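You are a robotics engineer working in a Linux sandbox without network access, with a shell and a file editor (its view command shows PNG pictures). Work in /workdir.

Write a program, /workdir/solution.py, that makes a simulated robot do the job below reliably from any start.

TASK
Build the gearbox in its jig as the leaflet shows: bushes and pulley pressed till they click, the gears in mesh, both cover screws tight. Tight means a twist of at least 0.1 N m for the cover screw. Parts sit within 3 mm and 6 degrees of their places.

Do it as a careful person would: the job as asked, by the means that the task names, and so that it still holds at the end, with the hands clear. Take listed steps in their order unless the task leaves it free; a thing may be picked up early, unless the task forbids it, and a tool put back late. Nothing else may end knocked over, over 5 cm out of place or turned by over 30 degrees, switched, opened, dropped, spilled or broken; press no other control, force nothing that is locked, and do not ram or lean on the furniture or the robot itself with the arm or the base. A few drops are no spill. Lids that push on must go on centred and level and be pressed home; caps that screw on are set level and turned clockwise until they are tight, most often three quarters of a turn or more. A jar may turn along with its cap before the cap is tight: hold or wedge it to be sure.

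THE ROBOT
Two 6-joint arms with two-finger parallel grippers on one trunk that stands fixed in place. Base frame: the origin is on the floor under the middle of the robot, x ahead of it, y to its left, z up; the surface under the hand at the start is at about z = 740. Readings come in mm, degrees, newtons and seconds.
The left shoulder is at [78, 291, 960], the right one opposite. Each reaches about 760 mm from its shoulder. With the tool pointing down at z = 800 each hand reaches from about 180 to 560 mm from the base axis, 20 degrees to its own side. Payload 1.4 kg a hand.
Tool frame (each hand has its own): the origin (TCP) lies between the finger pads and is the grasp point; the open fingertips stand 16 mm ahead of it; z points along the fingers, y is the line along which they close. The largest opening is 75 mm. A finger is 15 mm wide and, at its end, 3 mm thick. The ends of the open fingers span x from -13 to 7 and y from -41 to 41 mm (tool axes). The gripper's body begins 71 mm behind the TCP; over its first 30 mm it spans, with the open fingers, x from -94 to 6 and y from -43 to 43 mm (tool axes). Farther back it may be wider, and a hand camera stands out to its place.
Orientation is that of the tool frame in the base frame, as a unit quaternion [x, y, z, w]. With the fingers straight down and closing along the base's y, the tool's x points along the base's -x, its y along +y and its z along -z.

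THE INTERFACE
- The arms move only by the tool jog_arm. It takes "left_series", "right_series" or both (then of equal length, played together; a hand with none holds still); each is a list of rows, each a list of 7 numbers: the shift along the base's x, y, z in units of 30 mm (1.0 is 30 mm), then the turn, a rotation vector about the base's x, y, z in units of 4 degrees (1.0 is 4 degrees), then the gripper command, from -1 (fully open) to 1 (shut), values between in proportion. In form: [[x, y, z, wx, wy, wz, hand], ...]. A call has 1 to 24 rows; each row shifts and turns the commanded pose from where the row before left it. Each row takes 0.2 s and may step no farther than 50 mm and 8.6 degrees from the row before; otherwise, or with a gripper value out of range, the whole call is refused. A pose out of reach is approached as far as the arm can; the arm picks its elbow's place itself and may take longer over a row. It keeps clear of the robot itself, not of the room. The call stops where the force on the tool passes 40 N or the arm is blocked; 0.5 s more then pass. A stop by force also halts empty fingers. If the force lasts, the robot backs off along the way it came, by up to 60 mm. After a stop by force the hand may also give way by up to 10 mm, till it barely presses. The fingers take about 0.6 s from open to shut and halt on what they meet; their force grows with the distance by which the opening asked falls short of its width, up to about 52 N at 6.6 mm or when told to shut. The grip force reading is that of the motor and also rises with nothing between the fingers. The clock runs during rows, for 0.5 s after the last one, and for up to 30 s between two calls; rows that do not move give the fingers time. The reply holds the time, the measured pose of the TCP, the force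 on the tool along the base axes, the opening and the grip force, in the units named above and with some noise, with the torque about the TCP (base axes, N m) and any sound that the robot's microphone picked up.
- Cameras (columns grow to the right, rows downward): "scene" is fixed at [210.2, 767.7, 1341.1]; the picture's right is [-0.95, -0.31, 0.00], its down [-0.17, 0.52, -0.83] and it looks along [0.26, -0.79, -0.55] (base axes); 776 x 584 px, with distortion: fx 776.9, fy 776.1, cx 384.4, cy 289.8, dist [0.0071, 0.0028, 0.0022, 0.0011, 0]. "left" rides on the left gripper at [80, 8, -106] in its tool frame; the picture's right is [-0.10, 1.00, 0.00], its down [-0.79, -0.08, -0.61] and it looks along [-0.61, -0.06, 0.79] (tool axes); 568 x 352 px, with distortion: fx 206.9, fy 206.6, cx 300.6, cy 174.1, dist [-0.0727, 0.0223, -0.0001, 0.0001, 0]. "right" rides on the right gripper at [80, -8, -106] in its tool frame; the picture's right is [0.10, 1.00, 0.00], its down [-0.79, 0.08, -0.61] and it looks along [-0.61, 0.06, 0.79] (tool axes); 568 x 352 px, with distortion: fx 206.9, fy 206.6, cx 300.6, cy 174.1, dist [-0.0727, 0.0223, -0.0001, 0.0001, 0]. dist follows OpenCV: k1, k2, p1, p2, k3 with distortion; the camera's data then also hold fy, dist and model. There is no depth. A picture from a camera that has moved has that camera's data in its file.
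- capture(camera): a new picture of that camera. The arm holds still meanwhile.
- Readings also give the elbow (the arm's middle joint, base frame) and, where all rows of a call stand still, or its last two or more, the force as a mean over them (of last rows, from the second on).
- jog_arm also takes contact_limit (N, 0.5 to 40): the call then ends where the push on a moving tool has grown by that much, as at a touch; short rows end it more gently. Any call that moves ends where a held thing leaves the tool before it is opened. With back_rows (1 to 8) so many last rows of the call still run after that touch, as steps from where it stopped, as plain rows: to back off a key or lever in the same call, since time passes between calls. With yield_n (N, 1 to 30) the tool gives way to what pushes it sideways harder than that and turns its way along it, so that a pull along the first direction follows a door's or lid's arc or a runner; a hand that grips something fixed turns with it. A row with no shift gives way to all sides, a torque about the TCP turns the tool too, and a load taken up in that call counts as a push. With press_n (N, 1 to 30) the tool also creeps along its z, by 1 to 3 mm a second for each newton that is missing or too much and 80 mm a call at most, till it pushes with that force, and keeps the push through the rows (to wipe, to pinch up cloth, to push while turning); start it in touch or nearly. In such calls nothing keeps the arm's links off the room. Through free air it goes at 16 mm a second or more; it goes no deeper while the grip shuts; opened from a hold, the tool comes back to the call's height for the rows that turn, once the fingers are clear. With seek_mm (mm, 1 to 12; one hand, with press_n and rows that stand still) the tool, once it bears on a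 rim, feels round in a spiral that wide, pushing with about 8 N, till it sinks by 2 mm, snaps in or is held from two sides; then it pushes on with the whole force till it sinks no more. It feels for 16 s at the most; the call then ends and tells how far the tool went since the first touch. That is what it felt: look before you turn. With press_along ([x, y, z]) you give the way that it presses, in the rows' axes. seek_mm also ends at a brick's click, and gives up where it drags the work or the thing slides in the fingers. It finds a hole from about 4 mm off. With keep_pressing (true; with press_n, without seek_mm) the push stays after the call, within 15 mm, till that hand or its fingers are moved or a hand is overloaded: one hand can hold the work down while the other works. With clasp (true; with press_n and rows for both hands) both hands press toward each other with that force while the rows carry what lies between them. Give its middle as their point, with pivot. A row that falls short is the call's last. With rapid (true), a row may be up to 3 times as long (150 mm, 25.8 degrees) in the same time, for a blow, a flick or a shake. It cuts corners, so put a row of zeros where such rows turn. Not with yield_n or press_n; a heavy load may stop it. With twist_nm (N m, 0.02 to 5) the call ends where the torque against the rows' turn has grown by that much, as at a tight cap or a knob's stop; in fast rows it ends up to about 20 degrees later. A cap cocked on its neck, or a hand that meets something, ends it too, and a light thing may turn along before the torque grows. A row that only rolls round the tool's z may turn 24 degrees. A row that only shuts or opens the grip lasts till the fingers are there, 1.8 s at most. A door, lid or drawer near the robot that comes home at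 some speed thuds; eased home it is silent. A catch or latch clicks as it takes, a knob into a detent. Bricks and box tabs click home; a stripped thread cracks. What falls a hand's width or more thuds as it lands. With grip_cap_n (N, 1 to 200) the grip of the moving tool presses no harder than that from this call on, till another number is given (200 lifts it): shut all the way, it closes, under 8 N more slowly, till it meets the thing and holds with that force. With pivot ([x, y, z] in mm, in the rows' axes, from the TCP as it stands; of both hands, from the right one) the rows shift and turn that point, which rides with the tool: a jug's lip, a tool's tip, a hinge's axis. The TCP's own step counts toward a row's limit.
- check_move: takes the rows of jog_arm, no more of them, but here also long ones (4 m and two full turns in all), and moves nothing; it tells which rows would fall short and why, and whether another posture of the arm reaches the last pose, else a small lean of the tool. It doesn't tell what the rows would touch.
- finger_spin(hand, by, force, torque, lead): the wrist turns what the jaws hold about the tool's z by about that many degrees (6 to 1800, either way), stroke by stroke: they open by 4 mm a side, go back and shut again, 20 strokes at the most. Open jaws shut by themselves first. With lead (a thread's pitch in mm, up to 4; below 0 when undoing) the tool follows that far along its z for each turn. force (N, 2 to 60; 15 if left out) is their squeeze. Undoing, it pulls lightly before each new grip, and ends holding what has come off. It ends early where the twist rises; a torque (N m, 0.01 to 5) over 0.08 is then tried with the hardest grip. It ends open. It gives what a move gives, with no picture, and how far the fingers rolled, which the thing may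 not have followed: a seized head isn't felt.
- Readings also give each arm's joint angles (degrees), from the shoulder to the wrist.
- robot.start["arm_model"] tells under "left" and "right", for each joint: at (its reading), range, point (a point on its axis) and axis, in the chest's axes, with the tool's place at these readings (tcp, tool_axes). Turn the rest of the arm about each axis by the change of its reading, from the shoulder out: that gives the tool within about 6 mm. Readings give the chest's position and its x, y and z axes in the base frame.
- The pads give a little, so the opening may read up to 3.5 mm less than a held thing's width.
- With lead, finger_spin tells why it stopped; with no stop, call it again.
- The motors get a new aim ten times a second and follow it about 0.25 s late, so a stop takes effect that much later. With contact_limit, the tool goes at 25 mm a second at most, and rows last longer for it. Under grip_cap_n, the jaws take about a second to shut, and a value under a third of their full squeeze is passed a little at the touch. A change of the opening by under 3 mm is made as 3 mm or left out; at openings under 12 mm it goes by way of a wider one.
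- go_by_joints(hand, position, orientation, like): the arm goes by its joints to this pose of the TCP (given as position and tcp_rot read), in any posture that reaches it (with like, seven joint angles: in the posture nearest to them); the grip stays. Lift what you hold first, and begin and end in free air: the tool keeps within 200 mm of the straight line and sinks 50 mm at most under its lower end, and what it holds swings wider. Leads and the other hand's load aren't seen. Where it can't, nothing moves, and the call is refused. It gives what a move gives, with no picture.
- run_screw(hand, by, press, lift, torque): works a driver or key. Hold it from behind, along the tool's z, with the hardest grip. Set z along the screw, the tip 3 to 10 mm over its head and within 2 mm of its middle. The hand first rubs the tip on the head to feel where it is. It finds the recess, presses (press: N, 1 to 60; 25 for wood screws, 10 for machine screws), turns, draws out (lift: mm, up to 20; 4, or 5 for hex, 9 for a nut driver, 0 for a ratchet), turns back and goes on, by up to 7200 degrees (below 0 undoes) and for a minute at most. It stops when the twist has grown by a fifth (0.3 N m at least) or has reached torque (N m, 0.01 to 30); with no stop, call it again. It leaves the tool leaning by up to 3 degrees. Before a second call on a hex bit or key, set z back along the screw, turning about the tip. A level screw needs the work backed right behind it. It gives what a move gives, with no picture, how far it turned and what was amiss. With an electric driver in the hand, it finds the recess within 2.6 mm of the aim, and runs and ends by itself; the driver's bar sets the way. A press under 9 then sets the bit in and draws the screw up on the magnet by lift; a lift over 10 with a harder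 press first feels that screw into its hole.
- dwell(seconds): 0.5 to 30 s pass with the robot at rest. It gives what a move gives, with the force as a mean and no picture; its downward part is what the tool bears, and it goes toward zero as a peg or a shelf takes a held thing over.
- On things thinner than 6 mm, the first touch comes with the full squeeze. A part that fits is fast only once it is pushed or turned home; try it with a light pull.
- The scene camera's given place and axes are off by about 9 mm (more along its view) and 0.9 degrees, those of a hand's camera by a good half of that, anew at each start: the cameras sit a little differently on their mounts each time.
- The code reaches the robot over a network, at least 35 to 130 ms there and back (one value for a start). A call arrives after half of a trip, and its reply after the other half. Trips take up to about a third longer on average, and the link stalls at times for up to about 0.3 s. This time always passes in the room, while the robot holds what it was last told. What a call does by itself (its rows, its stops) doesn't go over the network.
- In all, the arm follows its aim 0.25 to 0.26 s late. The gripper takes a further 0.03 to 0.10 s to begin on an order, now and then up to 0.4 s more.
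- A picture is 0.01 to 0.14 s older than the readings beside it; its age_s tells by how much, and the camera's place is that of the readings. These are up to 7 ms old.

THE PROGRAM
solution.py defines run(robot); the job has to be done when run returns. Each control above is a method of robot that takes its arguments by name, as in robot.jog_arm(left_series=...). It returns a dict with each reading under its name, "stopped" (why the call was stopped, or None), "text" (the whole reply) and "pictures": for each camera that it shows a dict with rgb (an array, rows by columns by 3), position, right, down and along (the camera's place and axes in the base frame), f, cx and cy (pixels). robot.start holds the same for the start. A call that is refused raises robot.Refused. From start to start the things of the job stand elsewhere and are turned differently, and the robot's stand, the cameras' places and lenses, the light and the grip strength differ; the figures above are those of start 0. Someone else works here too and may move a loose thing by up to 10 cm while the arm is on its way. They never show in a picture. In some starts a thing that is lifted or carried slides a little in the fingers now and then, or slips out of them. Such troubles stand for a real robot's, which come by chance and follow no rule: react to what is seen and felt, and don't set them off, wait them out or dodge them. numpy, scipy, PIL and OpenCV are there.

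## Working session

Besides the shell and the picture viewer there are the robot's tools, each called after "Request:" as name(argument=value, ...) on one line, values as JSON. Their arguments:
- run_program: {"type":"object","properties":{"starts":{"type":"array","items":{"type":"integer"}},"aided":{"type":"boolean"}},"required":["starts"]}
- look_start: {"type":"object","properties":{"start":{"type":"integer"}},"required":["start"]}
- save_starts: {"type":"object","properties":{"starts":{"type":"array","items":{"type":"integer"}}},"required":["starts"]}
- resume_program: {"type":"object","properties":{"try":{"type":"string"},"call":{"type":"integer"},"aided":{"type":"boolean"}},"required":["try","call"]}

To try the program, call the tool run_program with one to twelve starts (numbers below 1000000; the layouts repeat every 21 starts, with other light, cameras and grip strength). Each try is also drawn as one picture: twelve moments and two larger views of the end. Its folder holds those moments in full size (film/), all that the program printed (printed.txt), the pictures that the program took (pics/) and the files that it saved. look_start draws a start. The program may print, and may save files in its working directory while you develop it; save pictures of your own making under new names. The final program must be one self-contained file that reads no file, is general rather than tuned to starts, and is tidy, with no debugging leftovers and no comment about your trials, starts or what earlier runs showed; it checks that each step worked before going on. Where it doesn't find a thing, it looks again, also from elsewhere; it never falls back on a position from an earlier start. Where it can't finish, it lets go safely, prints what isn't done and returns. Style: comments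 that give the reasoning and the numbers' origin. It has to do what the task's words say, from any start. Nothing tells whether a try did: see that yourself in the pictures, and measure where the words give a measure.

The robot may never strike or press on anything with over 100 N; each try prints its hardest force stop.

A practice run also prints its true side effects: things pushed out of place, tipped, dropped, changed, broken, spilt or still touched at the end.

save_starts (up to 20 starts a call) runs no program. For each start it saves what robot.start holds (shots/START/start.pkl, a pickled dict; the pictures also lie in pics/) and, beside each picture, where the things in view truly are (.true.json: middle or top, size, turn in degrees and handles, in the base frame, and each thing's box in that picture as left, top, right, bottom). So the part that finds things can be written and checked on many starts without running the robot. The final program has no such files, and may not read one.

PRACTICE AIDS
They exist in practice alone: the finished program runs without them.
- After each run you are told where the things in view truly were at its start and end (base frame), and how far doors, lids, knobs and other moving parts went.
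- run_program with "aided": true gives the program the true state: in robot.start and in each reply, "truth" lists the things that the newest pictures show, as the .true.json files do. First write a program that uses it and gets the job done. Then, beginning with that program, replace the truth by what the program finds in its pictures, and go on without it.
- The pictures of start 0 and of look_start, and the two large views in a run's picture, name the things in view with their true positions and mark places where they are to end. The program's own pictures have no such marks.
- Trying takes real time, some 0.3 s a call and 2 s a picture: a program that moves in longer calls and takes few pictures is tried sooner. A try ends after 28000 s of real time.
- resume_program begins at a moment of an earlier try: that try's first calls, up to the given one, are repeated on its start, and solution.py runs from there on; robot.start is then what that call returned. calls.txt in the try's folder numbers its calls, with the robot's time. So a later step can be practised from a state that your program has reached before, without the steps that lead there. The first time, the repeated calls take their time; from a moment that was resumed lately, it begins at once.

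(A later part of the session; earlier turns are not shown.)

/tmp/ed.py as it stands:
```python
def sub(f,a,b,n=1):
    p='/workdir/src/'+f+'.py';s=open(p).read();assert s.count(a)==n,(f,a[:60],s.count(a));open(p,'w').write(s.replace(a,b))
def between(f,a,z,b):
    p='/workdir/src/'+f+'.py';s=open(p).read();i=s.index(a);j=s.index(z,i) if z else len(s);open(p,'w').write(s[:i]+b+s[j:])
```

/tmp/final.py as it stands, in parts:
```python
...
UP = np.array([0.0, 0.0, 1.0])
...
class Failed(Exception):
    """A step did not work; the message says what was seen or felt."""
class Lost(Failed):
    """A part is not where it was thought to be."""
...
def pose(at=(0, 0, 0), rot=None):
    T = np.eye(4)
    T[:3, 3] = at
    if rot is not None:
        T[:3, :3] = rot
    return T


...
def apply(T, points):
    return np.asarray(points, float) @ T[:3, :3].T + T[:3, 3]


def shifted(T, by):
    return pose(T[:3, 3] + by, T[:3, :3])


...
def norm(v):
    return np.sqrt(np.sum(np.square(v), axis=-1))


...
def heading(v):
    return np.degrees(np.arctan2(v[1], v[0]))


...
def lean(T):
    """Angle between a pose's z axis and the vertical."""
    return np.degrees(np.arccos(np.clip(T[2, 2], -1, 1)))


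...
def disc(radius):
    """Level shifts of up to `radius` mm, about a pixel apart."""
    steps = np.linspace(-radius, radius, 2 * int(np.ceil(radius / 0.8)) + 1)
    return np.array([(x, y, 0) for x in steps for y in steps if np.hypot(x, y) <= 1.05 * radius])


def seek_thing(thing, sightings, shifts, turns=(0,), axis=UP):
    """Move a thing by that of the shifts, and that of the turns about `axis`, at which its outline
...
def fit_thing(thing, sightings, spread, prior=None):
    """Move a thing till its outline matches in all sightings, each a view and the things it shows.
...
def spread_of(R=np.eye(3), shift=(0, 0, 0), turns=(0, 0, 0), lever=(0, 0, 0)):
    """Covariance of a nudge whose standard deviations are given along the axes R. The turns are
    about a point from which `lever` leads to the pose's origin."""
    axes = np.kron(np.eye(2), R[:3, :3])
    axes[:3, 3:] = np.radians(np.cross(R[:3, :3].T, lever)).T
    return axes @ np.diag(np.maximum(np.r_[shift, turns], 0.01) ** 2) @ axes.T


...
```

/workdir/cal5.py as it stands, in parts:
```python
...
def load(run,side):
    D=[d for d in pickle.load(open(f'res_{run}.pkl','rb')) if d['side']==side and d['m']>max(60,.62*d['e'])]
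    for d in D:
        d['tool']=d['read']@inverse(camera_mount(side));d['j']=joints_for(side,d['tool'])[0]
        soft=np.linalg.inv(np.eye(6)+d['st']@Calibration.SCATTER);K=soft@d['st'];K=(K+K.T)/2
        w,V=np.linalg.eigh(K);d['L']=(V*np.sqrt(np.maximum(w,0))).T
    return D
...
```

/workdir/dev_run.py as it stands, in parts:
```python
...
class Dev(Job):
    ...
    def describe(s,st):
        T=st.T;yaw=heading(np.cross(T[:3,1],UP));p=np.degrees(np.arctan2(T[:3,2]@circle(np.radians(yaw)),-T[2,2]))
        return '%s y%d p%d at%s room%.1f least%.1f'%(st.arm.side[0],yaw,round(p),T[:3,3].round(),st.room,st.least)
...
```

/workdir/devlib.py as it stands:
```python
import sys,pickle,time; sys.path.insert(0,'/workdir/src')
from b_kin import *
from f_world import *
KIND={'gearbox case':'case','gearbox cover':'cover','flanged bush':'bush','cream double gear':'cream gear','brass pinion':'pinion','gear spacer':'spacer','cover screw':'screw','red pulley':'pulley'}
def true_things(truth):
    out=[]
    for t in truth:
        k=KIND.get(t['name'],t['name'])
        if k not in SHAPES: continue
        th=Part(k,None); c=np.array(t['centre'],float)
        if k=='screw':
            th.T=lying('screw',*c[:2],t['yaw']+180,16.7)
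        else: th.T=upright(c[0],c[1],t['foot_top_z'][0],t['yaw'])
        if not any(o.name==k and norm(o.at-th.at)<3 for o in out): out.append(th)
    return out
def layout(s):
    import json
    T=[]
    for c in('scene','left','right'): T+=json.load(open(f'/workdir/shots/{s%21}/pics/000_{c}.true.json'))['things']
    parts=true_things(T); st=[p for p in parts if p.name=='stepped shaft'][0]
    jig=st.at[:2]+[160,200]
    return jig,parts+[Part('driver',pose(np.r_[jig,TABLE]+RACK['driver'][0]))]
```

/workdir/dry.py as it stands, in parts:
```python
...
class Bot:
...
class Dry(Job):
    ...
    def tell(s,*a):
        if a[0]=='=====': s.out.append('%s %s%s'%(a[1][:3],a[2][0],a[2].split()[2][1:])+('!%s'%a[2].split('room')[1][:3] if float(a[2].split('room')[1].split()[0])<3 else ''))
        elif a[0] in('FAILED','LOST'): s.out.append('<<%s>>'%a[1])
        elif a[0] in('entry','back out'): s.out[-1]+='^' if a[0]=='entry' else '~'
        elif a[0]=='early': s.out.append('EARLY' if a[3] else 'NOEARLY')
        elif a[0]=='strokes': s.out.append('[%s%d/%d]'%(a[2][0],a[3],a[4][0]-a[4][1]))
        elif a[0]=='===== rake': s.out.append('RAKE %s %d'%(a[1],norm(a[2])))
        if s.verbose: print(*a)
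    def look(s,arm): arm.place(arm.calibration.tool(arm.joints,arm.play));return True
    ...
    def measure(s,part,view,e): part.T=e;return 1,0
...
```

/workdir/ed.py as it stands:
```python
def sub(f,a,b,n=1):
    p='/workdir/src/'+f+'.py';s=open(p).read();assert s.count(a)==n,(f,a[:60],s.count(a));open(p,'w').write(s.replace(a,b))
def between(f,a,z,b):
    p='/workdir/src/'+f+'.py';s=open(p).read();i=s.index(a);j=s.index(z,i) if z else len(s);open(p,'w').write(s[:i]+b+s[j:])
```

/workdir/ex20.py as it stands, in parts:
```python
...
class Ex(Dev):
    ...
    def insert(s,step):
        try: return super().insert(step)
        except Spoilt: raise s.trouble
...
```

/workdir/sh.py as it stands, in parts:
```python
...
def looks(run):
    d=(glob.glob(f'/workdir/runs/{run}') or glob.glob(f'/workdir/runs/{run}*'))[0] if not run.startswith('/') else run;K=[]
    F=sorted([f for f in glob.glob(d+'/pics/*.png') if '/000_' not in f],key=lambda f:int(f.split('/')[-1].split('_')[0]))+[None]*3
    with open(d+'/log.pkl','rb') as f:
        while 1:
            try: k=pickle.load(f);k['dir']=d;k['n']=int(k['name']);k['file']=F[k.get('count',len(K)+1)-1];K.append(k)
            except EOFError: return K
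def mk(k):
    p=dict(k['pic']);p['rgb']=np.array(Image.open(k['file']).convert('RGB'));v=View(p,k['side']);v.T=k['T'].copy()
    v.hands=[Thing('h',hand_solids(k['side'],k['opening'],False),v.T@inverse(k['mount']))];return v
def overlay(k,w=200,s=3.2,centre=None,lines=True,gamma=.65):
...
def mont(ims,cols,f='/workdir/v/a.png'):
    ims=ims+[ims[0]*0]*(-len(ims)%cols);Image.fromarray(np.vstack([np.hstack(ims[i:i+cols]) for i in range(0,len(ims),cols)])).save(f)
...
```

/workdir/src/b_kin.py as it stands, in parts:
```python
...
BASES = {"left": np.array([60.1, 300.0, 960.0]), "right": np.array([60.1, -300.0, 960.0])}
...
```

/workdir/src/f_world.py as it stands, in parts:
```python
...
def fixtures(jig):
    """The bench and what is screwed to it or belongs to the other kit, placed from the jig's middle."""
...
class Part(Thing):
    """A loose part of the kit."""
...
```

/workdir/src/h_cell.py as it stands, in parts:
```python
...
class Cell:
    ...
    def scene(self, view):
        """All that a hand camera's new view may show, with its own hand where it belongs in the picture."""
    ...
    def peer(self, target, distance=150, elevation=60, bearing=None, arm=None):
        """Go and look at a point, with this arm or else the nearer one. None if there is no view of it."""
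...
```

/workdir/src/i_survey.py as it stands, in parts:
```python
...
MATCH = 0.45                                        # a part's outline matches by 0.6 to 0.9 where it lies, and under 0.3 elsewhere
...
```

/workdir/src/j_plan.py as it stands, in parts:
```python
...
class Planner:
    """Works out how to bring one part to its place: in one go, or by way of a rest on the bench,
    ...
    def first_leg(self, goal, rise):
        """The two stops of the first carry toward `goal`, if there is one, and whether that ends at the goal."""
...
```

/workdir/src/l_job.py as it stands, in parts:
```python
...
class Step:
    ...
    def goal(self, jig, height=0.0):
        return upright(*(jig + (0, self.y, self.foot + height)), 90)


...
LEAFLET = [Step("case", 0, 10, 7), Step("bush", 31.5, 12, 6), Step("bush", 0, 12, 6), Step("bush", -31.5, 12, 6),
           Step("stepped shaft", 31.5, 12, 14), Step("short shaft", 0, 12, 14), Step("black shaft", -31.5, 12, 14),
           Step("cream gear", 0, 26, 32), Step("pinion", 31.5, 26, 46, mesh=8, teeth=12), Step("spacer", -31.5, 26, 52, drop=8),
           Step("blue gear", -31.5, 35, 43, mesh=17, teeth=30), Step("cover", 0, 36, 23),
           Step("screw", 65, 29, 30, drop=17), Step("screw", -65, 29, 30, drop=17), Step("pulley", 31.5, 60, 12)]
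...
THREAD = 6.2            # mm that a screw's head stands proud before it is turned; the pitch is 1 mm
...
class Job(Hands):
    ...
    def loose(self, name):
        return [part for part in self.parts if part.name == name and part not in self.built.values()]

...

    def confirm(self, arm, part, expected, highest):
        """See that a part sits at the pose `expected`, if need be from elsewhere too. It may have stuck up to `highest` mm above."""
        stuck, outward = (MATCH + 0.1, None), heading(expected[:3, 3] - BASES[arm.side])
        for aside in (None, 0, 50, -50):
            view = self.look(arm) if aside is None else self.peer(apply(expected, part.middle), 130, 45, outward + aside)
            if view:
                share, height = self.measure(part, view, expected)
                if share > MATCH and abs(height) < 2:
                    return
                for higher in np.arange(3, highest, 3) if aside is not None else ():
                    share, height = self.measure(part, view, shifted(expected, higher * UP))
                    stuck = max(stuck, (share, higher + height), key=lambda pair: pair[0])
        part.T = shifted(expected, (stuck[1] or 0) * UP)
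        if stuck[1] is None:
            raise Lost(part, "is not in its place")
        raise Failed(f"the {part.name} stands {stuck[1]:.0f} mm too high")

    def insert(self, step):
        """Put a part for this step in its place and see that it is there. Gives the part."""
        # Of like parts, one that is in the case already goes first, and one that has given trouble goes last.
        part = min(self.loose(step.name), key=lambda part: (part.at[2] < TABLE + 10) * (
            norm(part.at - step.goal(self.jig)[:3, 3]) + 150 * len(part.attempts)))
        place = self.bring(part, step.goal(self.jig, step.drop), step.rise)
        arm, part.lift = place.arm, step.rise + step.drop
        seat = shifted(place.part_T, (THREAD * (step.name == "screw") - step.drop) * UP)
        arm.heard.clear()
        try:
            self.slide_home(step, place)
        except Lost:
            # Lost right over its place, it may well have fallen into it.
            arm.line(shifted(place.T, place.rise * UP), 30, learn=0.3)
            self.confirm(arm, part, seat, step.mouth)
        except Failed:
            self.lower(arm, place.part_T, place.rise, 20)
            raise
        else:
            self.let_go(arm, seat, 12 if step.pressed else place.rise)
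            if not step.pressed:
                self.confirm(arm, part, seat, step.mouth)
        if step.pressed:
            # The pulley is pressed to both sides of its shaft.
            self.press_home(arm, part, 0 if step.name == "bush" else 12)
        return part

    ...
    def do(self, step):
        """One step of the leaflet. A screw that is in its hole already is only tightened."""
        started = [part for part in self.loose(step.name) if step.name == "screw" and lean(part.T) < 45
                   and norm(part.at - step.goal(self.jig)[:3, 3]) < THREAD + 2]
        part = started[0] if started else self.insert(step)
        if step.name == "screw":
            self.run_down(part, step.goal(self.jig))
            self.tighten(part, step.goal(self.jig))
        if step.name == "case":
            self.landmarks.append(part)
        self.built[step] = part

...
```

```bash
cd /workdir && cat sh2.py; python3 - <<'E'
import pickle
f=open('runs/039_start100/log.pkl','rb')
L=[]
while True:
    try: L.append(pickle.load(f))
    except EOFError: break
print([(l['name'],l['side'][0]) for l in L if 740<int(l['name'])<835])
E
cat src/f_world.py | sed -n 1,160p
```

```text
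"""sh2.py RUN:call ... [-w W] [-c cols] [-l 0/1]"""
import sys; from sh import *
a=sys.argv[1:];o={'-w':200,'-c':2,'-l':1}
while a[-2:-1] and a[-2] in o: o[a[-2]]=int(a[-1]);a=a[:-2]
ims=[]
for x in a:
    r,n=x.split(':');K=looks(r);k=min(K,key=lambda k:abs(k['n']-int(n)));ims.append(overlay(k,o['-w'],1300/o['-c']/o['-w'],lines=o['-l']))
mont(ims,o['-c'])
[('744', 'l'), ('747', 'l'), ('749', 'l'), ('752', 'l'), ('755', 'l'), ('761', 'r'), ('763', 'r'), ('766', 'l'), ('768', 'l'), ('770', 'l'), ('772', 'l'), ('775', 'r'), ('777', 'r'), ('779', 'r'), ('781', 'r'), ('783', 'r'), ('784', 'r'), ('788', 'l'), ('790', 'l'), ('796', 'l'), ('798', 'l'), ('800', 'l'), ('802', 'l'), ('804', 'l'), ('820', 'l'), ('823', 'r'), ('825', 'r'), ('827', 'r'), ('828', 'r'), ('830', 'r'), ('833', 'r')]
from c_shapes import *
# ---------------------------------------------------------------- the kit, the bench and the hands

def sheet(x, y0, y1):
    """A leaflet on its stand, with its foot at x. It is 297 mm high and leans back by 27 degrees."""
    return Block([(x + dx, y, z) for y in (y0, y1) for dx, z in ((0, 0), (135, 265), (193, 0))], UNKNOWN)


def fixtures(jig):
    """The bench and what is screwed to it or belongs to the other kit, placed from the jig's middle."""
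    plate = [box((-47.7, 47.7), (-94.8, 94.8), (0, 10), WHITE, 1.4)]
    for a in (-1, 1):
        plate.append(box((-18, 18), (a * 72.3, a * 84.5), (10, 17), BROWN, 0.2))
        for b in (-1, 1):
            plate.append(box((a * 29.8, a * 42), (b * 44, b * 66.1), (10, 17), BROWN, 0.2))
            plate.append(Round(10, 11.7, 3.3, BLACK, at=(a * 40, b * 87)))
    solids = {
        "bench": [box((-238, 500), (-900, 315), (-30, 0), GREEN)],
        "jig": plate,
        "rack": [box((-174.8, -5.2), (-216.8, -183.2), (0, 17.7), BROWN), box((-190, 10), (-210, -190), (0, 4), UNKNOWN)],
        "holder": [box((43.1, 76.9), (-166.9, -133.1), (0, 31.8), BROWN), box((50, 70), (-181, -119), (0, 4), UNKNOWN)],
        "other kit": [box((-175, -45), (-330, -294), (0, 52), UNKNOWN), box((-175, -45), (-398, -362), (0, 46), UNKNOWN),
                      box((-164, -108), (-322, -302), (50, 130), UNKNOWN), box((-75, -53), (-348, -276), (50, 112), UNKNOWN),
                      box((-165, -55), (-390, -370), (40, 106), UNKNOWN), box((-2, 32), (-390, -327), (0, 11), UNKNOWN),
                      box((5, 25), (-368, -348), (0, 85), UNKNOWN), box((-200, 40), (-720, -405), (0, 44), UNKNOWN),
                      sheet(105, -750, -315)],
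        "leaflet": [sheet(95, -300, 270)],          # all the room that it may take, till it has been seen
    }
    return {name: Thing(name, parts, upright(*jig, TABLE)) for name, parts in solids.items()}


def case_solids():
    ends = [box((s * 58, s * 72), (-29.5, 29.5), (0, 26), BLACK, 2.7) for s in (-1, 1)]
    sides = [box((-72, 72), (s * 25.5, s * 29.5), (0, 26), BLACK, 2.7) for s in (-1, 1)]
    return ends + sides + [box((-60, 60), (-26, 26), (0, 8), BLACK)]


SHAPES = {
    "case": case_solids,
    "cover": lambda: [box((-72, 72), (-29.5, 29.5), (0, 23), GLASS, 2.7)],
    "bush": lambda: [Round(0, 5.5, 5.9, BRASS), Round(5.5, 14, 7.05, BRASS, bevel=0.3)],
    "stepped shaft": lambda: [Round(0, 48, 4, STEEL), Round(48, 60, 3, STEEL)],
    "short shaft": lambda: [Round(0, 46, 4, STEEL)],
    "black shaft": lambda: [Round(0, 66, 4, BLACK)],
    "cream gear": lambda: [Round(0, 7.8, 23.55, CREAM), Round(7.8, 26, 10.2, CREAM)],
    "pinion": lambda: [Round(0, 8.3, 10.3, BRASS), Round(8.3, 26, 6.7, BRASS)],
    "spacer": lambda: [Round(0, 9, 7, RED, bevel=0.3)],
    "blue gear": lambda: [Round(0, 7, 23.55, BLUE), Round(7, 17, 8.1, BLUE)],
    "screw": lambda: [Round(0, 30, 2.4, STEEL), Round(30, 33.3, 4.8, STEEL, bevel=0.8)],
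    "pulley": lambda: [Round(0, 2.5, 16, RED), Round(2.5, 7, 15, RED, 12), Round(7, 11.5, 12, RED, 15), Round(11.5, 14, 16, RED)],
    "driver": lambda: [Round(0, 5, 0.8, STEEL, 2.9), Round(5, 47.5, 2.9, STEEL), Round(47.5, 52, 8, RED, 11.7), Round(52, 62, 11.7, RED, 10.7),
                       Round(62, 72, 10.7, RED, 14), Round(72, 98, 14, RED), Round(98, 107.5, 14, RED, 10)],
}

# What stands in the rack and the holder: its place from the jig's middle, and the depth of its hole.
RACK = {"stepped shaft": ((-160, -200, 4), 13.7), "short shaft": ((-125, -200, 4), 13.7), "black shaft": ((-90, -200, 4), 13.7),
        "driver": ((60, -150, 4), 27.8)}

# Masses in kg from volume and material; the other parts are too light to matter.
MASSES = {"case": 0.14, "cover": 0.11, "driver": 0.04, "pinion": 0.03, "black shaft": 0.025, "stepped shaft": 0.02, "short shaft": 0.02}

# Cross-sections of a finger in the tool frame, measured in pictures from the other hand: z, the x of
# its front and back edges, and how far the inner and the outer face lie from the pad at these edges.
FINGER = ((16, 4.4, -5.3, 0.15, 2.5, 0.15, 1.7), (13.5, 7.2, -8.3, -0.1, 2.3, -0.1, 1.9), (-11, 7.2, -32.5, 0.5, 6.3, 1.3, 3.8),
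          (-34, 7.5, -55, 2.5, 14.6, 3.2, 6.2), (-58, 8, -80, 3, 23, 4, 18))


def camera_mount(side):
    """The hand camera's nominal pose in the tool frame, from the robot's description."""
    mirror = 1 if side == "left" else -1
    along = unit(np.array([-0.609, -0.061 * mirror, 0.791]))
    right = unit(np.cross(along, UP))
    return pose((80, 8 * mirror, -106), np.array([right, np.cross(along, right), along]).T)


def finger_solids(opening, material=UNKNOWN):
    solids = []
    for sign in (-1, 1):
        rings = [[(x, sign * (opening / 2 + y), z) for x, y in zip((front, front, back, back), faces)]
                 for z, front, back, *faces in FINGER]
        solids += [Block(a + b, material) for a, b in zip(rings, rings[1:])]
    return solids


@functools.cache
def hand_solids(side, opening, whole=True):
    mount = camera_mount(side)
    camera = apply(mount, list(itertools.product((-14, 14), (-14, 14), (-28, -0.5))))
    in_view = finger_solids(opening) + [
        box((-94, 8), (-45, 45), (-101, -66), UNKNOWN),
        box((-84, 9), (-opening / 2 - 26, opening / 2 + 26), (-74, -56), UNKNOWN)]
    behind = [Round(-195, -101, 33, UNKNOWN, at=(-44, 0)), Block(camera, UNKNOWN),
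              box((-12, 80), (mount[1, 3] - 8, mount[1, 3] + 8), (-150, -118), UNKNOWN)]
    return in_view + behind if whole else in_view


def surface_points(solids, spacing):
    """Points over the solids' faces and on all their corners; spacing(middle of a solid) says how close."""
    points = []
    for solid in solids:
        step, some = spacing(solid.middle), []
        for a, b, c in solid.corners[ConvexHull(solid.corners).simplices]:
            n = int(np.ceil(max(norm(a - b), norm(b - c), norm(a - c)) / step))
            i, j = np.triu_indices(n + 1)
            some.append(a + np.outer(i, b - a) / n + np.outer(n - j, c - a) / n)
        some = np.vstack([solid.corners, *some])
        first = np.unique(np.rint(some / (0.8 * step)), axis=0, return_index=True)[1]
        points += [some[first], solid.corners[:8 if len(solid.corners) <= 16 else 0]]
    return np.vstack(points)


@functools.cache
def hand_skin(side, opening):
    """Points on a hand, each with the extra room that it needs: none at the fingertips, whose place is known best."""
    points = surface_points(hand_solids(side, opening), lambda middle: 4 if middle[2] > -20 else 8 if middle[2] > -55 else 14)
    return points, np.interp(points[:, 2], (-70, -10), (5, 0))


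def gap_to(points, thing, beyond=60.0):
    """For each point, its distance to the thing's nearest solid (a little less near edges),
    or `beyond` where it is farther than that."""
    gap = np.zeros(len(points)) + beyond
    local = apply(inverse(thing.T), points)
    close = np.flatnonzero(np.maximum(thing.low - local, local - thing.high).max(1) < beyond)
    if len(close):
        local = local[close]
        gap[close] = np.min([gap[close]] + [(local @ s.planes[:, :3].T + s.planes[:, 3]).max(1) for s in thing.solids], axis=0)
    return gap


def lying(name, x, y, yaw, along=0.0, floor=TABLE):
    """The pose of a screw or a bush on its side, passing over x, y at `along` mm from its foot.
    A bush lies level on its flange; a screw rests on tip and head, so it rises by 5 degrees."""
    height, slope = (2.2, 85) if name == "screw" else (7.05, 90)
    return pose((x, y, floor + height) - along * circle(np.radians(yaw)), turn((0, 0, yaw)) @ turn((0, slope, 0)))


class Part(Thing):
    """A loose part of the kit."""

    def __init__(self, name, T):
        super().__init__(name, SHAPES[name](), T)
        self.skin = surface_points(self.solids, lambda middle: 6 if self.reach > 20 else 4)
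        self.lift = RACK[name][1] + 13 if name in RACK else 20      # how far it must rise to be free
        self.attempts = []                                          # the arm and the tool's pose of each grasp that led nowhere

    @property
    def centre(self):
        return apply(self.T, self.middle)

    @property
    def fallen(self):
        return self.name == "bush" and lean(self.T) > 45

    @property
    def oblong(self):
        return self.name in ("case", "cover", "screw") or self.fallen
```

```bash
cd /workdir && python3 sh2.py 039_start100:802 039_start100:804 039_start100:820 039_start100:823 039_start100:825 039_start100:827 -w 160 -c 3 -l 0
```

```text
(no output)
```

View /workdir/v/a.png

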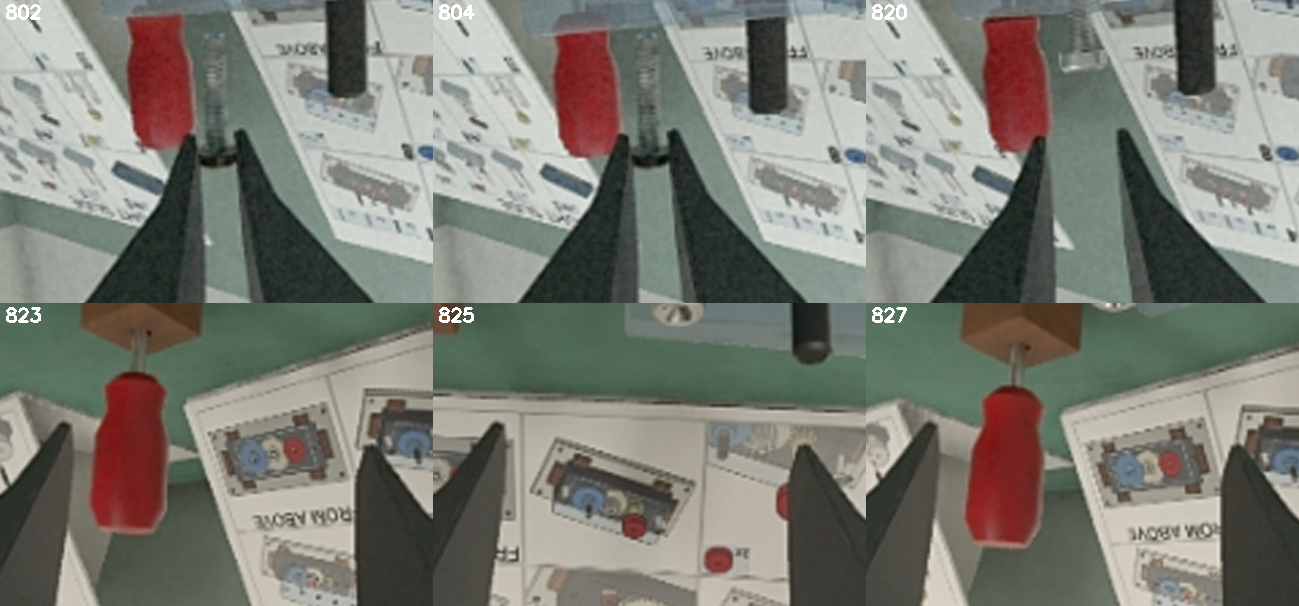

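```bash
cd /workdir && cat sh.py; ls runs/039_start100/ runs/039_start100/film | head -40; sed -n 800,822p runs/039_start100/calls.txt | cut -c1-200
```

```text
"""sh.py RUNDIRPREFIX call,call,.. [w] [lines] [cols] : the looks nearest to these calls, with the model's outline -> v/a.png"""
import sys,glob,pickle; sys.path.insert(0,'/workdir/src')
from l_job import *
from PIL import Image
def looks(run):
    d=(glob.glob(f'/workdir/runs/{run}') or glob.glob(f'/workdir/runs/{run}*'))[0] if not run.startswith('/') else run;K=[]
    F=sorted([f for f in glob.glob(d+'/pics/*.png') if '/000_' not in f],key=lambda f:int(f.split('/')[-1].split('_')[0]))+[None]*3
    with open(d+'/log.pkl','rb') as f:
        while 1:
            try: k=pickle.load(f);k['dir']=d;k['n']=int(k['name']);k['file']=F[k.get('count',len(K)+1)-1];K.append(k)
            except EOFError: return K
def mk(k):
    p=dict(k['pic']);p['rgb']=np.array(Image.open(k['file']).convert('RGB'));v=View(p,k['side']);v.T=k['T'].copy()
    v.hands=[Thing('h',hand_solids(k['side'],k['opening'],False),v.T@inverse(k['mount']))];return v
def overlay(k,w=200,s=3.2,centre=None,lines=True,gamma=.65):
    v=mk(k);parts=[Part(n,T) for n,T in k['parts']];fx=[t for n,t in fixtures(k['jig'][:2]).items() if n!='leaflet']
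    c=v.project(apply(v.hands[0].T,(0,0,14)) if centre is None else centre)[0] if w<560 else np.array([284,176])
    h=w*.7 if w<560 else 352;off=c-[w/2,h/2]
    im=cv2.warpAffine((255*(v.rgb/255.)**gamma).astype(np.uint8),np.array([[s,0,(.5-off[0])*s-.5],[0,s,(.5-off[1])*s-.5]]),(int(w*s),int(h*s)),flags=cv2.INTER_CUBIC)
    if lines:
        e=Edges(v,parts+fx[1:4],parts+fx+v.hands,2.5)
        for p in (e.pixels-off+.5)*s-.5: cv2.circle(im,tuple(np.rint(p*16).astype(int)),14,(0,255,255),-1,16,4)
    cv2.putText(im,k['name'],(5,18),0,.6,(255,255,255),2)
    return im
def mont(ims,cols,f='/workdir/v/a.png'):
    ims=ims+[ims[0]*0]*(-len(ims)%cols);Image.fromarray(np.vstack([np.hstack(ims[i:i+cols]) for i in range(0,len(ims),cols)])).save(f)
if __name__=='__main__':
    K=looks(sys.argv[1]);w=float(sys.argv[3]) if len(sys.argv)>3 else 200;cols=int(sys.argv[5]) if len(sys.argv)>5 else 2
    mont([overlay(min(K,key=lambda k:abs(k['n']-n)),w,1300/cols/w,lines=len(sys.argv)<5 or sys.argv[4]=='1') for n in eval('['+sys.argv[2]+']')],cols)
runs/039_start100/:
calls.txt
film
film.png
log.pkl
log.txt
pics
printed.txt
solution.py

runs/039_start100/film:
00_0s.png
01_52s.png
02_134s.png
03_188s.png
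04_292s.png
05_457s.png
06_700s.png
07_910s.png
08_1122s.png
09_1312s.png
10_1616s.png
11_1911s.png
800 1248.4 s capture
801 1254.0 s jog_arm
802 1254.1 s capture
803 1256.0 s jog_arm
804 1256.2 s capture
805 1257.3 s jog_arm
806 1258.2 s jog_arm
807 1259.2 s jog_arm
808 1260.1 s jog_arm
809 1261.3 s jog_arm
810 1262.6 s jog_arm
811 1263.8 s jog_arm
812 1265.5 s jog_arm
813 1266.3 s jog_arm
814 1267.4 s jog_arm
815 1268.2 s jog_arm
816 1269.7 s jog_arm
817 1271.3 s jog_arm
818 1273.2 s jog_arm
819 1275.3 s jog_arm
820 1275.4 s capture
821 1281.4 s jog_arm
822 1285.6 s jog_arm
```

```bash
cd /workdir && python3 - <<'E'
from sh import *
K=looks('039_start100')
ims=[]
for n in (804,820,823,825,827,828):
    k=min(K,key=lambda k:abs(k['n']-n))
    ims.append(overlay(k,110,1300/3/110,centre=k['jig']+(0,-65,62),lines=0))
mont(ims,3)
E
```

```text
(no output)
```

View /workdir/v/a.png

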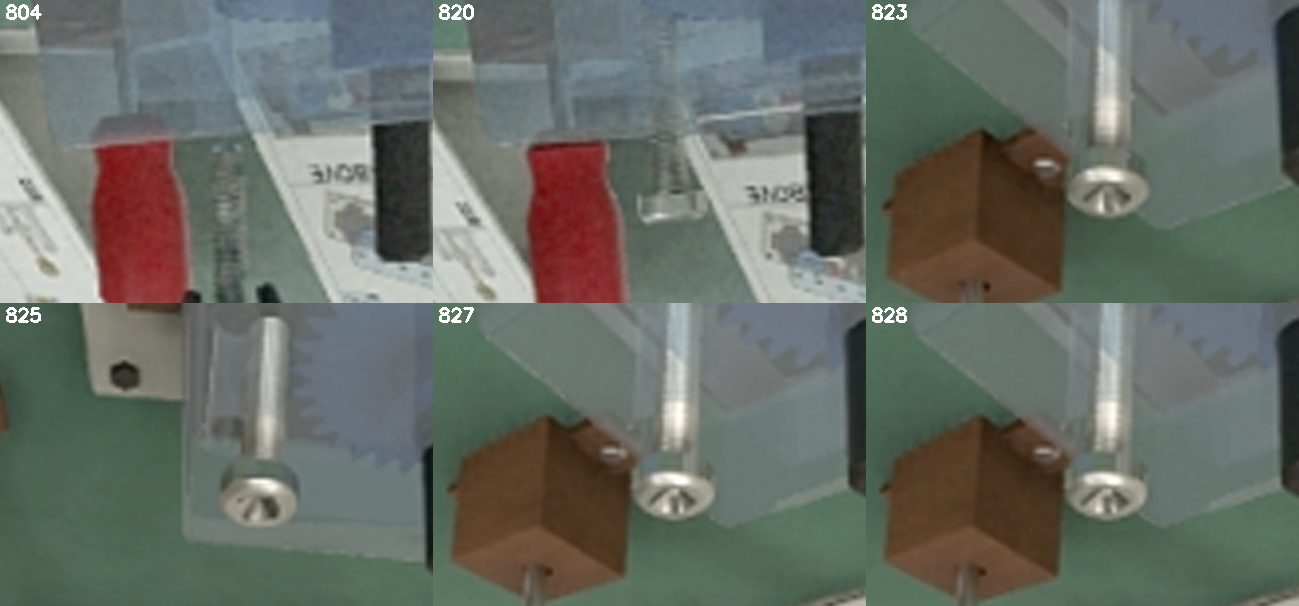

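```bash
cd /workdir && python3 - <<'E'
from ed import *
between('l_job', '    def confirm(self', '    def insert(self', '''    def find_stuck(self, part, sightings, expected, highest):
        """Look for a part up to `highest` mm above the pose `expected`. A screw may also stand in the cover beside its hole."""
        found = []
        for higher in np.arange(0, highest, 3):
            part.T = shifted(expected, higher * UP)
            seek_thing(part, sightings, disc(9 * (part.name == "screw")))
            found.append((fit_thing(part, sightings, spread_of(shift=(0.6, 0.6, 2), turns=(1, 1, 0.3), lever=part.at - part.centre)), part.at))
            self.tell("stuck?", higher, found[-1][0], part.at - expected[:3, 3])
        share, at = max(found, key=lambda pair: pair[0])
        part.T = pose(at, expected[:3, :3]) if share > MATCH else expected
        return share > MATCH

    def confirm(self, arm, part, expected, highest):
        """See that a part sits at the pose `expected`, if need be from elsewhere too. It may have stuck up to `highest` mm above."""
        sightings, outward = [], heading(expected[:3, 3] - BASES[arm.side])
        for aside in (None, 0, 50, -50):
            view = self.look(arm) if aside is None else self.peer(apply(expected, part.middle), 130, 45, outward + aside)
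            if view:
                share, height = self.measure(part, view, expected)
                if share > MATCH and abs(height) < 2:
                    return
                sightings.append((view, self.scene(view)))
        if not self.find_stuck(part, sightings, expected, highest):
            raise Lost(part, "is not in its place")
        if norm(part.at - expected[:3, 3]) > 2:
            raise Failed(f"the {part.name} stands {norm(part.at - expected[:3, 3]):.0f} mm off its place")
        part.T = expected

''')
sub('l_job', '''        started = [part for part in self.loose(step.name) if step.name == "screw" and lean(part.T) < 45
                   and norm(part.at - step.goal(self.jig)[:3, 3]) < THREAD + 2]
''', '''        started = [part for part in self.loose(step.name) if step.name == "screw" and lean(part.T) < 45
                   and (np.abs(part.at - step.goal(self.jig)[:3, 3]) < (3, 3, THREAD + 2)).all()]
''')
E
cat > t12.py <<'E'
from sh import *
import dry
K=looks('039_start100')
ks=[min(K,key=lambda k:abs(k['n']-n)) for n in (820,823,825,827)]
j=dry.Dry(dry.Bot());j.out=[''];j.verbose=1
k=ks[-1];j.fixtures=fixtures(k['jig'][:2]);j.parts=[Part(n,T) for n,T in k['parts']]
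part=min([p for p in j.parts if p.name=='screw'],key=lambda p:norm(p.at-j.jig-(0,-65,35)))
seat=shifted(LEAFLET[13].goal(j.jig),THREAD*UP)
views=[mk(k) for k in ks]
import time;t=time.time()
print(j.find_stuck(part,[(v,j.scene(v)) for v in views],seat,30),part.centre-j.jig,time.time()-t)
part.lift=LEAFLET[13].rise+17
pick,place,final=Planner(j,part).first_leg(LEAFLET[13].goal(j.jig,17),LEAFLET[13].rise)
print(j.describe(pick),j.describe(place),final)
E
tail -22 dry.py; OMP_NUM_THREADS=1 python3 t12.py
```

```text
            jg,ps=layout(n)
            for p in ps: pool.setdefault(p.name if p.name in('case','cover') else 'x' if p.name!='driver' else 'd',[]).append((p.centre[:2]-jg,heading(p.T[:3,0])))
        done=[p for p in parts if p.name in RACK]
        for p in sorted(parts,key=lambda p:-p.reach):
            if p.name in RACK: continue
            while 1:
                P=pool.get(p.name,pool['x']);c,y=P[g.integers(len(P))];c=c+jig+g.normal(0,12,2);y=y+g.normal(0,8) if p.reach>60 else g.uniform(0,360)
                p.T=lying("screw",*c[:2],y,16.7) if p.name=='screw' else upright(*c,TABLE,y);sk=apply(p.T,p.skin)
                if min(norm(c-b[:2]) for b in BASES.values())<690 and c[0]>283 and sk[:,0].min()>jig[0]-238 and c[0]<jig[0]+132 and c[1]>jig[1]-290 and min(gap_to(sk,o).min() for o in done)>15 and min(gap_to(sk,fx[k]).min() for k in('jig','rack','holder','other kit'))>8: break
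            done.append(p)
    j.parts=parts
    x=max([g.uniform(115,165)]+[(apply(p.T,p.skin)[:,0].max()-jig[0]+15) for p in parts if -250<p.at[1]-jig[1]<190])
    fx['leaflet']=Thing('leaflet',[sheet(-1,-215,215)],upright(jig[0]+x,jig[1]-25,TABLE,0))
    for arm in j.arms.values():
        c=arm.calibration;c.values[0]+=g.normal(0,1,6)*[.4,.6,.6,2.5,1.5,2];c.values[3,:3]+=g.normal(0,1,3)*[3,2.5,4]+[3.5*c.values[0,3],0,0];c.values[4,:3]+=g.normal(0,1,3)*[3,3.5,5];arm.note(j.robot.start)
    return j
if __name__=='__main__':
  for seed in range(int(sys.argv[1]),int(sys.argv[2])):
    j=setup(seed,sys.argv[3]);j.verbose=len(sys.argv)>4;t=time.process_time()
    import io,contextlib
    with contextlib.redirect_stdout(sys.stdout if j.verbose else io.StringIO()): j.build()
    print(seed,'L%d'%(seed%21),'OK' if len(j.built)==15 else 'FAIL','|'.join(j.out),'t%.0f short%d cpu%.0f'%(j.robot.t,j.robot.short,time.process_time()-t),flush=True)
stuck? 0 0.39572192513368987 [1.8 3.9 0.8]
stuck? 3 0.5073891625615764 [-0.6  5.6  2.8]
stuck? 6 0.4291845493562232 [-4.1  8.   5.6]
stuck? 9 0.421259842519685 [-4.2  8.1  7.3]
stuck? 12 0.1597222222222222 [-7.3  0.8 10.1]
stuck? 15 0.15789473684210525 [ 1.  -6.9 15.6]
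stuck? 18 0.1742627345844504 [-9.1  2.7 18.2]
stuck? 21 0.17475728155339806 [-9.   2.8 21.8]
stuck? 24 0.17321016166281755 [-4.5 -1.6 23.5]
stuck? 27 0.18058690744920994 [-4.3 -1.4 27.2]
True [ -0.6 -59.4  54.6] 0.7300543785095215
r y20 p65 at[ 588. -125.  812.] room5.4 least0.3 r y20 p65 at[ 588. -130.  820.] room13.4 least0.2 True
```

```bash
cd /workdir && python3 - <<'E'
from ed import *
sub('l_job','for higher in np.arange(0, highest, 3):','for higher in np.arange(0, highest, 1.5):')
E
OMP_NUM_THREADS=1 python3 t12.py | head -24; sed -n 1,400p src/h_cell.py
```

```text
stuck? 0.0 0.39572192513368987 [1.8 3.9 0.8]
stuck? 1.5 0.4742268041237113 [0.3 5.1 2. ]
stuck? 3.0 0.5073891625615764 [-0.6  5.6  2.8]
stuck? 4.5 0.5327102803738317 [-2.   6.6  3.6]
stuck? 6.0 0.4291845493562232 [-4.1  8.   5.6]
stuck? 7.5 0.45267489711934156 [-3.5  7.7  6.4]
stuck? 9.0 0.421259842519685 [-4.2  8.1  7.3]
stuck? 10.5 0.27796610169491526 [-4.2  8.2 10.6]
stuck? 12.0 0.1597222222222222 [-7.3  0.8 10.1]
stuck? 13.5 0.17647058823529413 [ 1.  -6.7 12.1]
stuck? 15.0 0.15789473684210525 [ 1.  -6.9 15.6]
stuck? 16.5 0.12721893491124261 [-4.6 -1.5 15.9]
stuck? 18.0 0.1742627345844504 [-9.1  2.7 18.2]
stuck? 19.5 0.17801047120418848 [-9.   2.7 18.9]
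stuck? 21.0 0.17475728155339806 [-9.   2.8 21.8]
stuck? 22.5 0.17391304347826086 [-9.1  2.8 23. ]
stuck? 24.0 0.17321016166281755 [-4.5 -1.6 23.5]
stuck? 25.5 0.16997792494481237 [-7.9  1.7 25.1]
stuck? 27.0 0.18058690744920994 [-4.3 -1.4 27.2]
stuck? 28.5 0.2096069868995633 [-7.6  0.6 28.4]
True [ -2.  -58.4  55.5] 1.3186113834381104
r y20 p55 at[ 586. -124.  813.] room5.3 least0.2 r y20 p55 at[ 589. -130.  820.] room12.5 least0.2 True
from e_vision import *
from g_arm import *
# ---------------------------------------------------------------- the workplace: looking and travelling

ROOMY = 12.0            # mm: at full speed the arm strays up to 8 mm from its way
TIGHT = 6.0             # mm: it comes to rest within 4 mm of its aim
WIDE = 26.0             # mm: enough to swing the joints any way for a start
# Straight ways out of a tight place: up, up aslant, and nearly level.
ESCAPES = np.vstack([UP] + [unit(circle(np.radians(np.arange(0, 360, 30))) + rise * UP) for rise in (1, 0.2)])


class Space:
    """The room among some things for an arm whose hand has this opening and carries some points (in the tool frame)."""

    def __init__(self, arm, opening, things, carried=np.zeros((0, 3))):
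        self.arm, self.things = arm, things
        points, extra = hand_skin(arm.side, round(opening))
        # The forearm counts as seven balls of 48 mm radius.
        self.points, self.extra = np.vstack([points, carried]), np.r_[extra, np.zeros(len(carried)), np.full(7, 48.0)]
        self.middles = np.array([apply(thing.T, thing.middle) for thing in things])

    def room(self, T):
        """The least distance to any of the things with the tool at T, counted up to 30 mm."""
        joints = forward(self.arm.side, joints_for(self.arm.side, T)[0])[1]
        points = np.vstack([apply(T, self.points), np.linspace(joints[2], joints[3], 6), joints[4:5]])
        least = 30.0
        for thing, apart in zip(self.things, cdist(self.middles, points) - self.extra):
            near = apart < thing.reach + least
            if near.any():
                least = min(least, (gap_to(points[near], thing, self.extra[near] + least) - self.extra[near]).min())
        return least

    def way_out(self, T, wanted=ROOMY):
        """The nearest pose with the wanted room that lies straight away from T past no tighter place, or None."""
        here, ways = self.room(T), list(ESCAPES)
        if here > wanted:
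            return T
        for length in range(8, 150, 8):
            rooms = [self.room(end) if self.arm.calibration.joints_for(end)[1] > 1 else -np.inf
                     for end in (shifted(T, length * way) for way in ways)]
            if max(rooms, default=0) > max(wanted, ROOMY):
                return shifted(T, length * ways[np.argmax(rooms)])
            ways = [way for way, room in zip(ways, rooms) if room > min(here - 0.5, 4)]
        return None

    def route(self, T, origin=None):
        """Joint angles along a clear way to T from where the arm is, or from the pose `origin`; or None. The joints
        move in step, and in the middle of the way the shoulder lifts and the elbow folds as far as is needed."""
        calibration = self.arm.calibration
        start, goal = self.arm.joints if origin is None else calibration.joints_for(origin)[0], calibration.joints_for(T)[0]
        tool = lambda joints: calibration.tool(joints, self.arm.play)
        ends = [max(self.room(tool(joints)), 3) - 1.5 for joints in (start, goal)]
        share = np.linspace(0, 1, 41)
        for lift, fold, steep in ((0, 0, 1), (4, 0, 2), (8, 2, 2), (14, 5, 2), (14, 5, 5), (22, 10, 3), (22, 10, 7), (22, 30, 5),
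                                  (32, 20, 4), (32, 20, 9), (32, 0, 9), (45, 40, 9), (26, 26, 9), (26, 38, 12)):
            arch = np.minimum(1, steep * np.sin(np.pi * share))[:, None] * [0, -lift, fold, 0, 0, 0]
            onward = np.clip(0.5 + (share - 0.5) * (1 + 0.05 * (steep - 1)), 0, 1)
            path = start + onward[:, None] * (goal - start) + arch
            poses = np.array([tool(joints) for joints in path])
            steps = np.array([step_between(a, b) for a, b in zip(poses, poses[1:])])
            gone = np.r_[0, np.cumsum(np.maximum(norm(steps[:, :3]), 4.5 * norm(steps[:, 3:])) + 1e-6)]
            along = lambda mm: np.array([np.interp(mm, gone, column) for column in path.T]).T
            checks = np.arange(8, gone[-1], 12)
            # Near both ends the arm is slow and needs less room. Higher up, the trunk leaves more of it.
            needs = np.minimum(ROOMY, np.minimum(ends[0] + checks / 5, ends[1] + (gone[-1] - checks) / 5))
            if (off_trunk(poses) > -15 - (poses[:, 2, 3] - TABLE) / 5).all() \
                    and all(spare_at(joints) > 0 and self.room(tool(joints)) > need for joints, need in zip(along(checks), needs)):
                return along(eased(gone[-1] / 32) * gone[-1])
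        return None


class Cell:
    """Both arms and all that is known to stand on the bench."""

    def __init__(self, robot):
        self.robot = robot
        self.arms = {side: Arm(robot, side) for side in SIDES}
        self.fixtures, self.parts = {}, []
        self.missing = []                   # parts that are no longer where they were
        self.landmarks = []                 # things whose pose is sure enough to place a camera by
        self.keep_off = []                  # room that may hold things not yet found

    def tell(self, *words):
        pass

    @property
    def things(self):
        return [*self.fixtures.values(), *self.parts]

    @property
    def jig(self):
        return self.fixtures["jig"].at

    def obstacles(self, *but):
        return [thing for thing in self.things + self.keep_off if thing not in but]

    def scene(self, view):
        """All that a hand camera's new view may show, with its own hand where it belongs in the picture."""
        arm = self.arms[view.side]
        tool = view.T @ inverse(arm.calibration.mount)
        if arm.held:
            arm.held.T = tool @ arm.held_at
        view.hands = [Thing("hand", hand_solids(arm.side, arm.opening, False), tool), self.body(self.arms[OTHER[view.side]])]
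        return self.things + view.hands

    def picture(self, camera):
        return View(self.robot.capture(camera=camera)["pictures"][camera], camera)

    def look(self, arm):
        """Take a picture, find the camera's true pose from it and improve the arm's calibration."""
        view = self.picture(arm.side)
        prior, spread = arm.calibration.expect(arm.joints, arm.play)
        view.joints, view.play, view.matched = arm.joints, arm.play, 0
        doubt = np.sqrt(np.diag(spread))
        doubt = doubt[3:].max() + doubt[:3].max() / 4                   # degrees, for things 230 mm away
        # Where the landmarks are not close to where they should be, they are sought more widely.
        for wide in (True,) if doubt > 1.2 else (False, True):
            view.T = prior.copy()
            if not arm.calibration.sightings:
                seen_at = Chart(self.jig[:2] - 220, self.jig[:2] + 220).plate(view)
                view.T = shifted(view.T, np.r_[self.jig[:2] - seen_at, 0])
            elif wide:
                swing_view(view, self.landmarks, self.scene(view), np.clip(2.2 * doubt, 2.8, 9))
            stiffness, pull, matched, expected = fit_view(view, self.landmarks, lambda: self.scene(view), prior,
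                                                          spread + 8 * wide * Calibration.SCATTER, 12 if wide else 4)
            if matched >= max(80 if wide else 25, 0.62 * expected):
                view.matched = matched
                arm.calibration.saw_bench(arm.joints, arm.play, view.T, stiffness, pull)
                break
            view.T = prior
            if expected < 80:
                break
        self.tell("look", arm.side, view.matched, expected, step_between(prior, view.T), wide, matched)
        arm.place(view.T @ inverse(arm.calibration.mount))
        self.scene(view)
        return view

    def sight_fingers(self, arm, view):
        """Find where the camera sits on the hand, from the empty fingers' outline in a view, if that is clear."""
        calibration, kept = arm.calibration, view.T
        fingers = [Thing("fingers", finger_solids(75 if arm.opening > 73 else arm.opening, BLACK), pose())]
        prior, spread = calibration.mount, calibration.covariance[24:, 24:] + calibration.FINGER_SCATTER
        view.T = prior.copy()
        if not calibration.finger_sightings:
            swing_view(view, fingers, fingers, 7)
        stiffness, pull, matched, expected = fit_view(view, fingers, lambda: fingers, prior, spread, 7, nearest=-26)
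        if matched > 0.6 * expected:
            calibration.saw_fingers(view.T, stiffness, pull)
        view.T = kept
        self.tell("fingers", matched, expected)
        return matched > 0.6 * expected

    def body(self, arm):
        """An arm's hand and forearm as a thing to keep clear of."""
        T, points, _ = forward(arm.side, arm.joints)
        links = apply(inverse(T), np.vstack([np.linspace(points[2], points[3], 4), points[4:5]]))
        return Thing("arm", hand_solids(arm.side, arm.opening) + [box(*[(c - 45, c + 45) for c in p], UNKNOWN) for p in links], arm.T)

    def space(self, arm, opening=None):
        """The room for an arm as things stand, with what it holds."""
        things = self.obstacles(arm.held) + [self.body(self.arms[OTHER[arm.side]])]
        if arm.held:
            return Space(arm, arm.opening, things, apply(arm.held_at, arm.held.skin))
        return Space(arm, arm.opening if opening is None else opening, things)

    def ways_out(self, arm, opening, wanted):
        """The poses through which the arm gets straight to the wanted room, also for the hand with a new opening."""
        poses = [arm.T]
        for space in (self.space(arm), self.space(arm, opening)):
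            end = space.way_out(poses[-1], wanted)
            if end is not None and end is not poses[-1]:
                poses.append(end)
        return poses

    def back_out(self, arm, opening=None, wanted=ROOMY):
        for end in self.ways_out(arm, opening, wanted)[1:]:
            self.tell("back out", step_between(arm.T, end))
            arm.line(end, 30, learn=0.3)

    def travel(self, arm, T, opening=None, by_way_of_park=True):
        """Go to T: fast where there is room, and slowly and straight out of and into a tight place."""
        space, tried = self.space(arm, opening), []
        for out, into in ((TIGHT, TIGHT), (ROOMY, TIGHT), (TIGHT, ROOMY), (ROOMY, ROOMY), (WIDE, ROOMY), (ROOMY, WIDE), (WIDE, WIDE)):
            origin, entry = self.ways_out(arm, opening, out)[-1], space.way_out(T, into)
            if entry is None or any(np.allclose(pair, (origin, entry)) for pair in tried):
                continue
            tried.append((origin, entry))
            path = space.route(entry, origin)
            if path is not None:
                break
        else:
            if by_way_of_park and self.park(arm):
                return self.travel(arm, T, opening, False)
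            raise Failed(f"there is no clear way for the {arm.side} arm")
        self.back_out(arm, opening, out)
        reply = arm.follow(path, learn=0.15, opening=opening)
        if reply["stopped"]:
            raise Failed(f"the {arm.side} arm was stopped on its way: {reply['stopped']}")
        if entry is not T:
            self.tell("entry", step_between(T, entry))
            self.look(arm)
            arm.settle(entry, 2, 2, 1)
            arm.line(T, 25, learn=0.3)

    def viewpoints(self, arm, target, distance, elevation, bearing=None):
        """Tool poses from which the camera sees `target` clear of the fingers, best first: from about
        this distance, this many degrees above the level and, if given, looking in this direction."""
        mount, radial = arm.calibration.mount, heading(target - BASES[arm.side])
        axes = np.array([tool_axes(radial + yaw, pitch) for yaw in range(-120, 121, 20) for pitch in range(-42, 51, 7)])
        poses, costs = [], []
        for (u, v), far in itertools.product(((0, -0.3), (0, -0.5), (-0.45, -0.35), (0.45, -0.35)), (1, 1.25, 1.6)):
            rays = axes @ mount[:3, :3] @ unit(np.array([u, v, 1]))
            T = np.tile(np.eye(4), (len(axes), 1, 1))
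            T[:, :3, :3], T[:, :3, 3] = axes, target - far * distance * rays - axes @ mount[:3, 3]
            joints, spare = joints_for(arm.side, inverse(arm.calibration.base) @ T, arm.calibration.make_up)
            cost = (np.abs(np.degrees(np.arcsin(-rays[:, 2])) - elevation) / 12 + 4 * (far - 1) + abs(u) + abs(v)
                    + np.abs(joints - arm.joints).max(1) / 70)
            if bearing is not None:
                cost += np.abs(wrap(heading(rays.T) - bearing)) / 20
            poses.append(T)
            costs.append(np.where((spare > 6) & (T[:, 2, 3] > TABLE + 35), cost, np.inf))
        poses, costs = np.vstack(poses), np.concatenate(costs)
        space = self.space(arm, 75)
        for number in np.argsort(costs)[:min(250, np.isfinite(costs).sum())]:
            T = poses[number]
            eye = apply(T, mount[:3, 3])
            blocked = cast(eye, unit(target - eye)[None], self.things)[0][0] < norm(target - eye) - 30
            if not blocked and space.room(T) > 16 and space.route(T) is not None:
                yield T

    def peer(self, target, distance=150, elevation=60, bearing=None, arm=None):
        """Go and look at a point, with this arm or else the nearer one. None if there is no view of it."""
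        nearer = sorted(self.arms.values(), key=lambda arm: norm(target - BASES[arm.side]))
        for arm in [arm] if arm else nearer:
            self.make_room(arm)
            self.back_out(arm, 75)
            for T in self.viewpoints(arm, target, distance, elevation, bearing):
                self.travel(arm, T, None if arm.held else 75)
                return self.look(arm)
        return None

    def park(self, arm):
        """Out to the arm's own side, above everything on the bench. Tells whether it had to go."""
        joints = np.array([15.0 if arm.side == "left" else -15.0, 0, 95, 72, 0, 0])
        if np.abs(arm.joints - joints).max() < 8:
            return False
        self.travel(arm, arm.calibration.tool(joints, arm.play), by_way_of_park=False)
        return True

    def make_room(self, arm):
        self.park(self.arms[OTHER[arm.side]])
```

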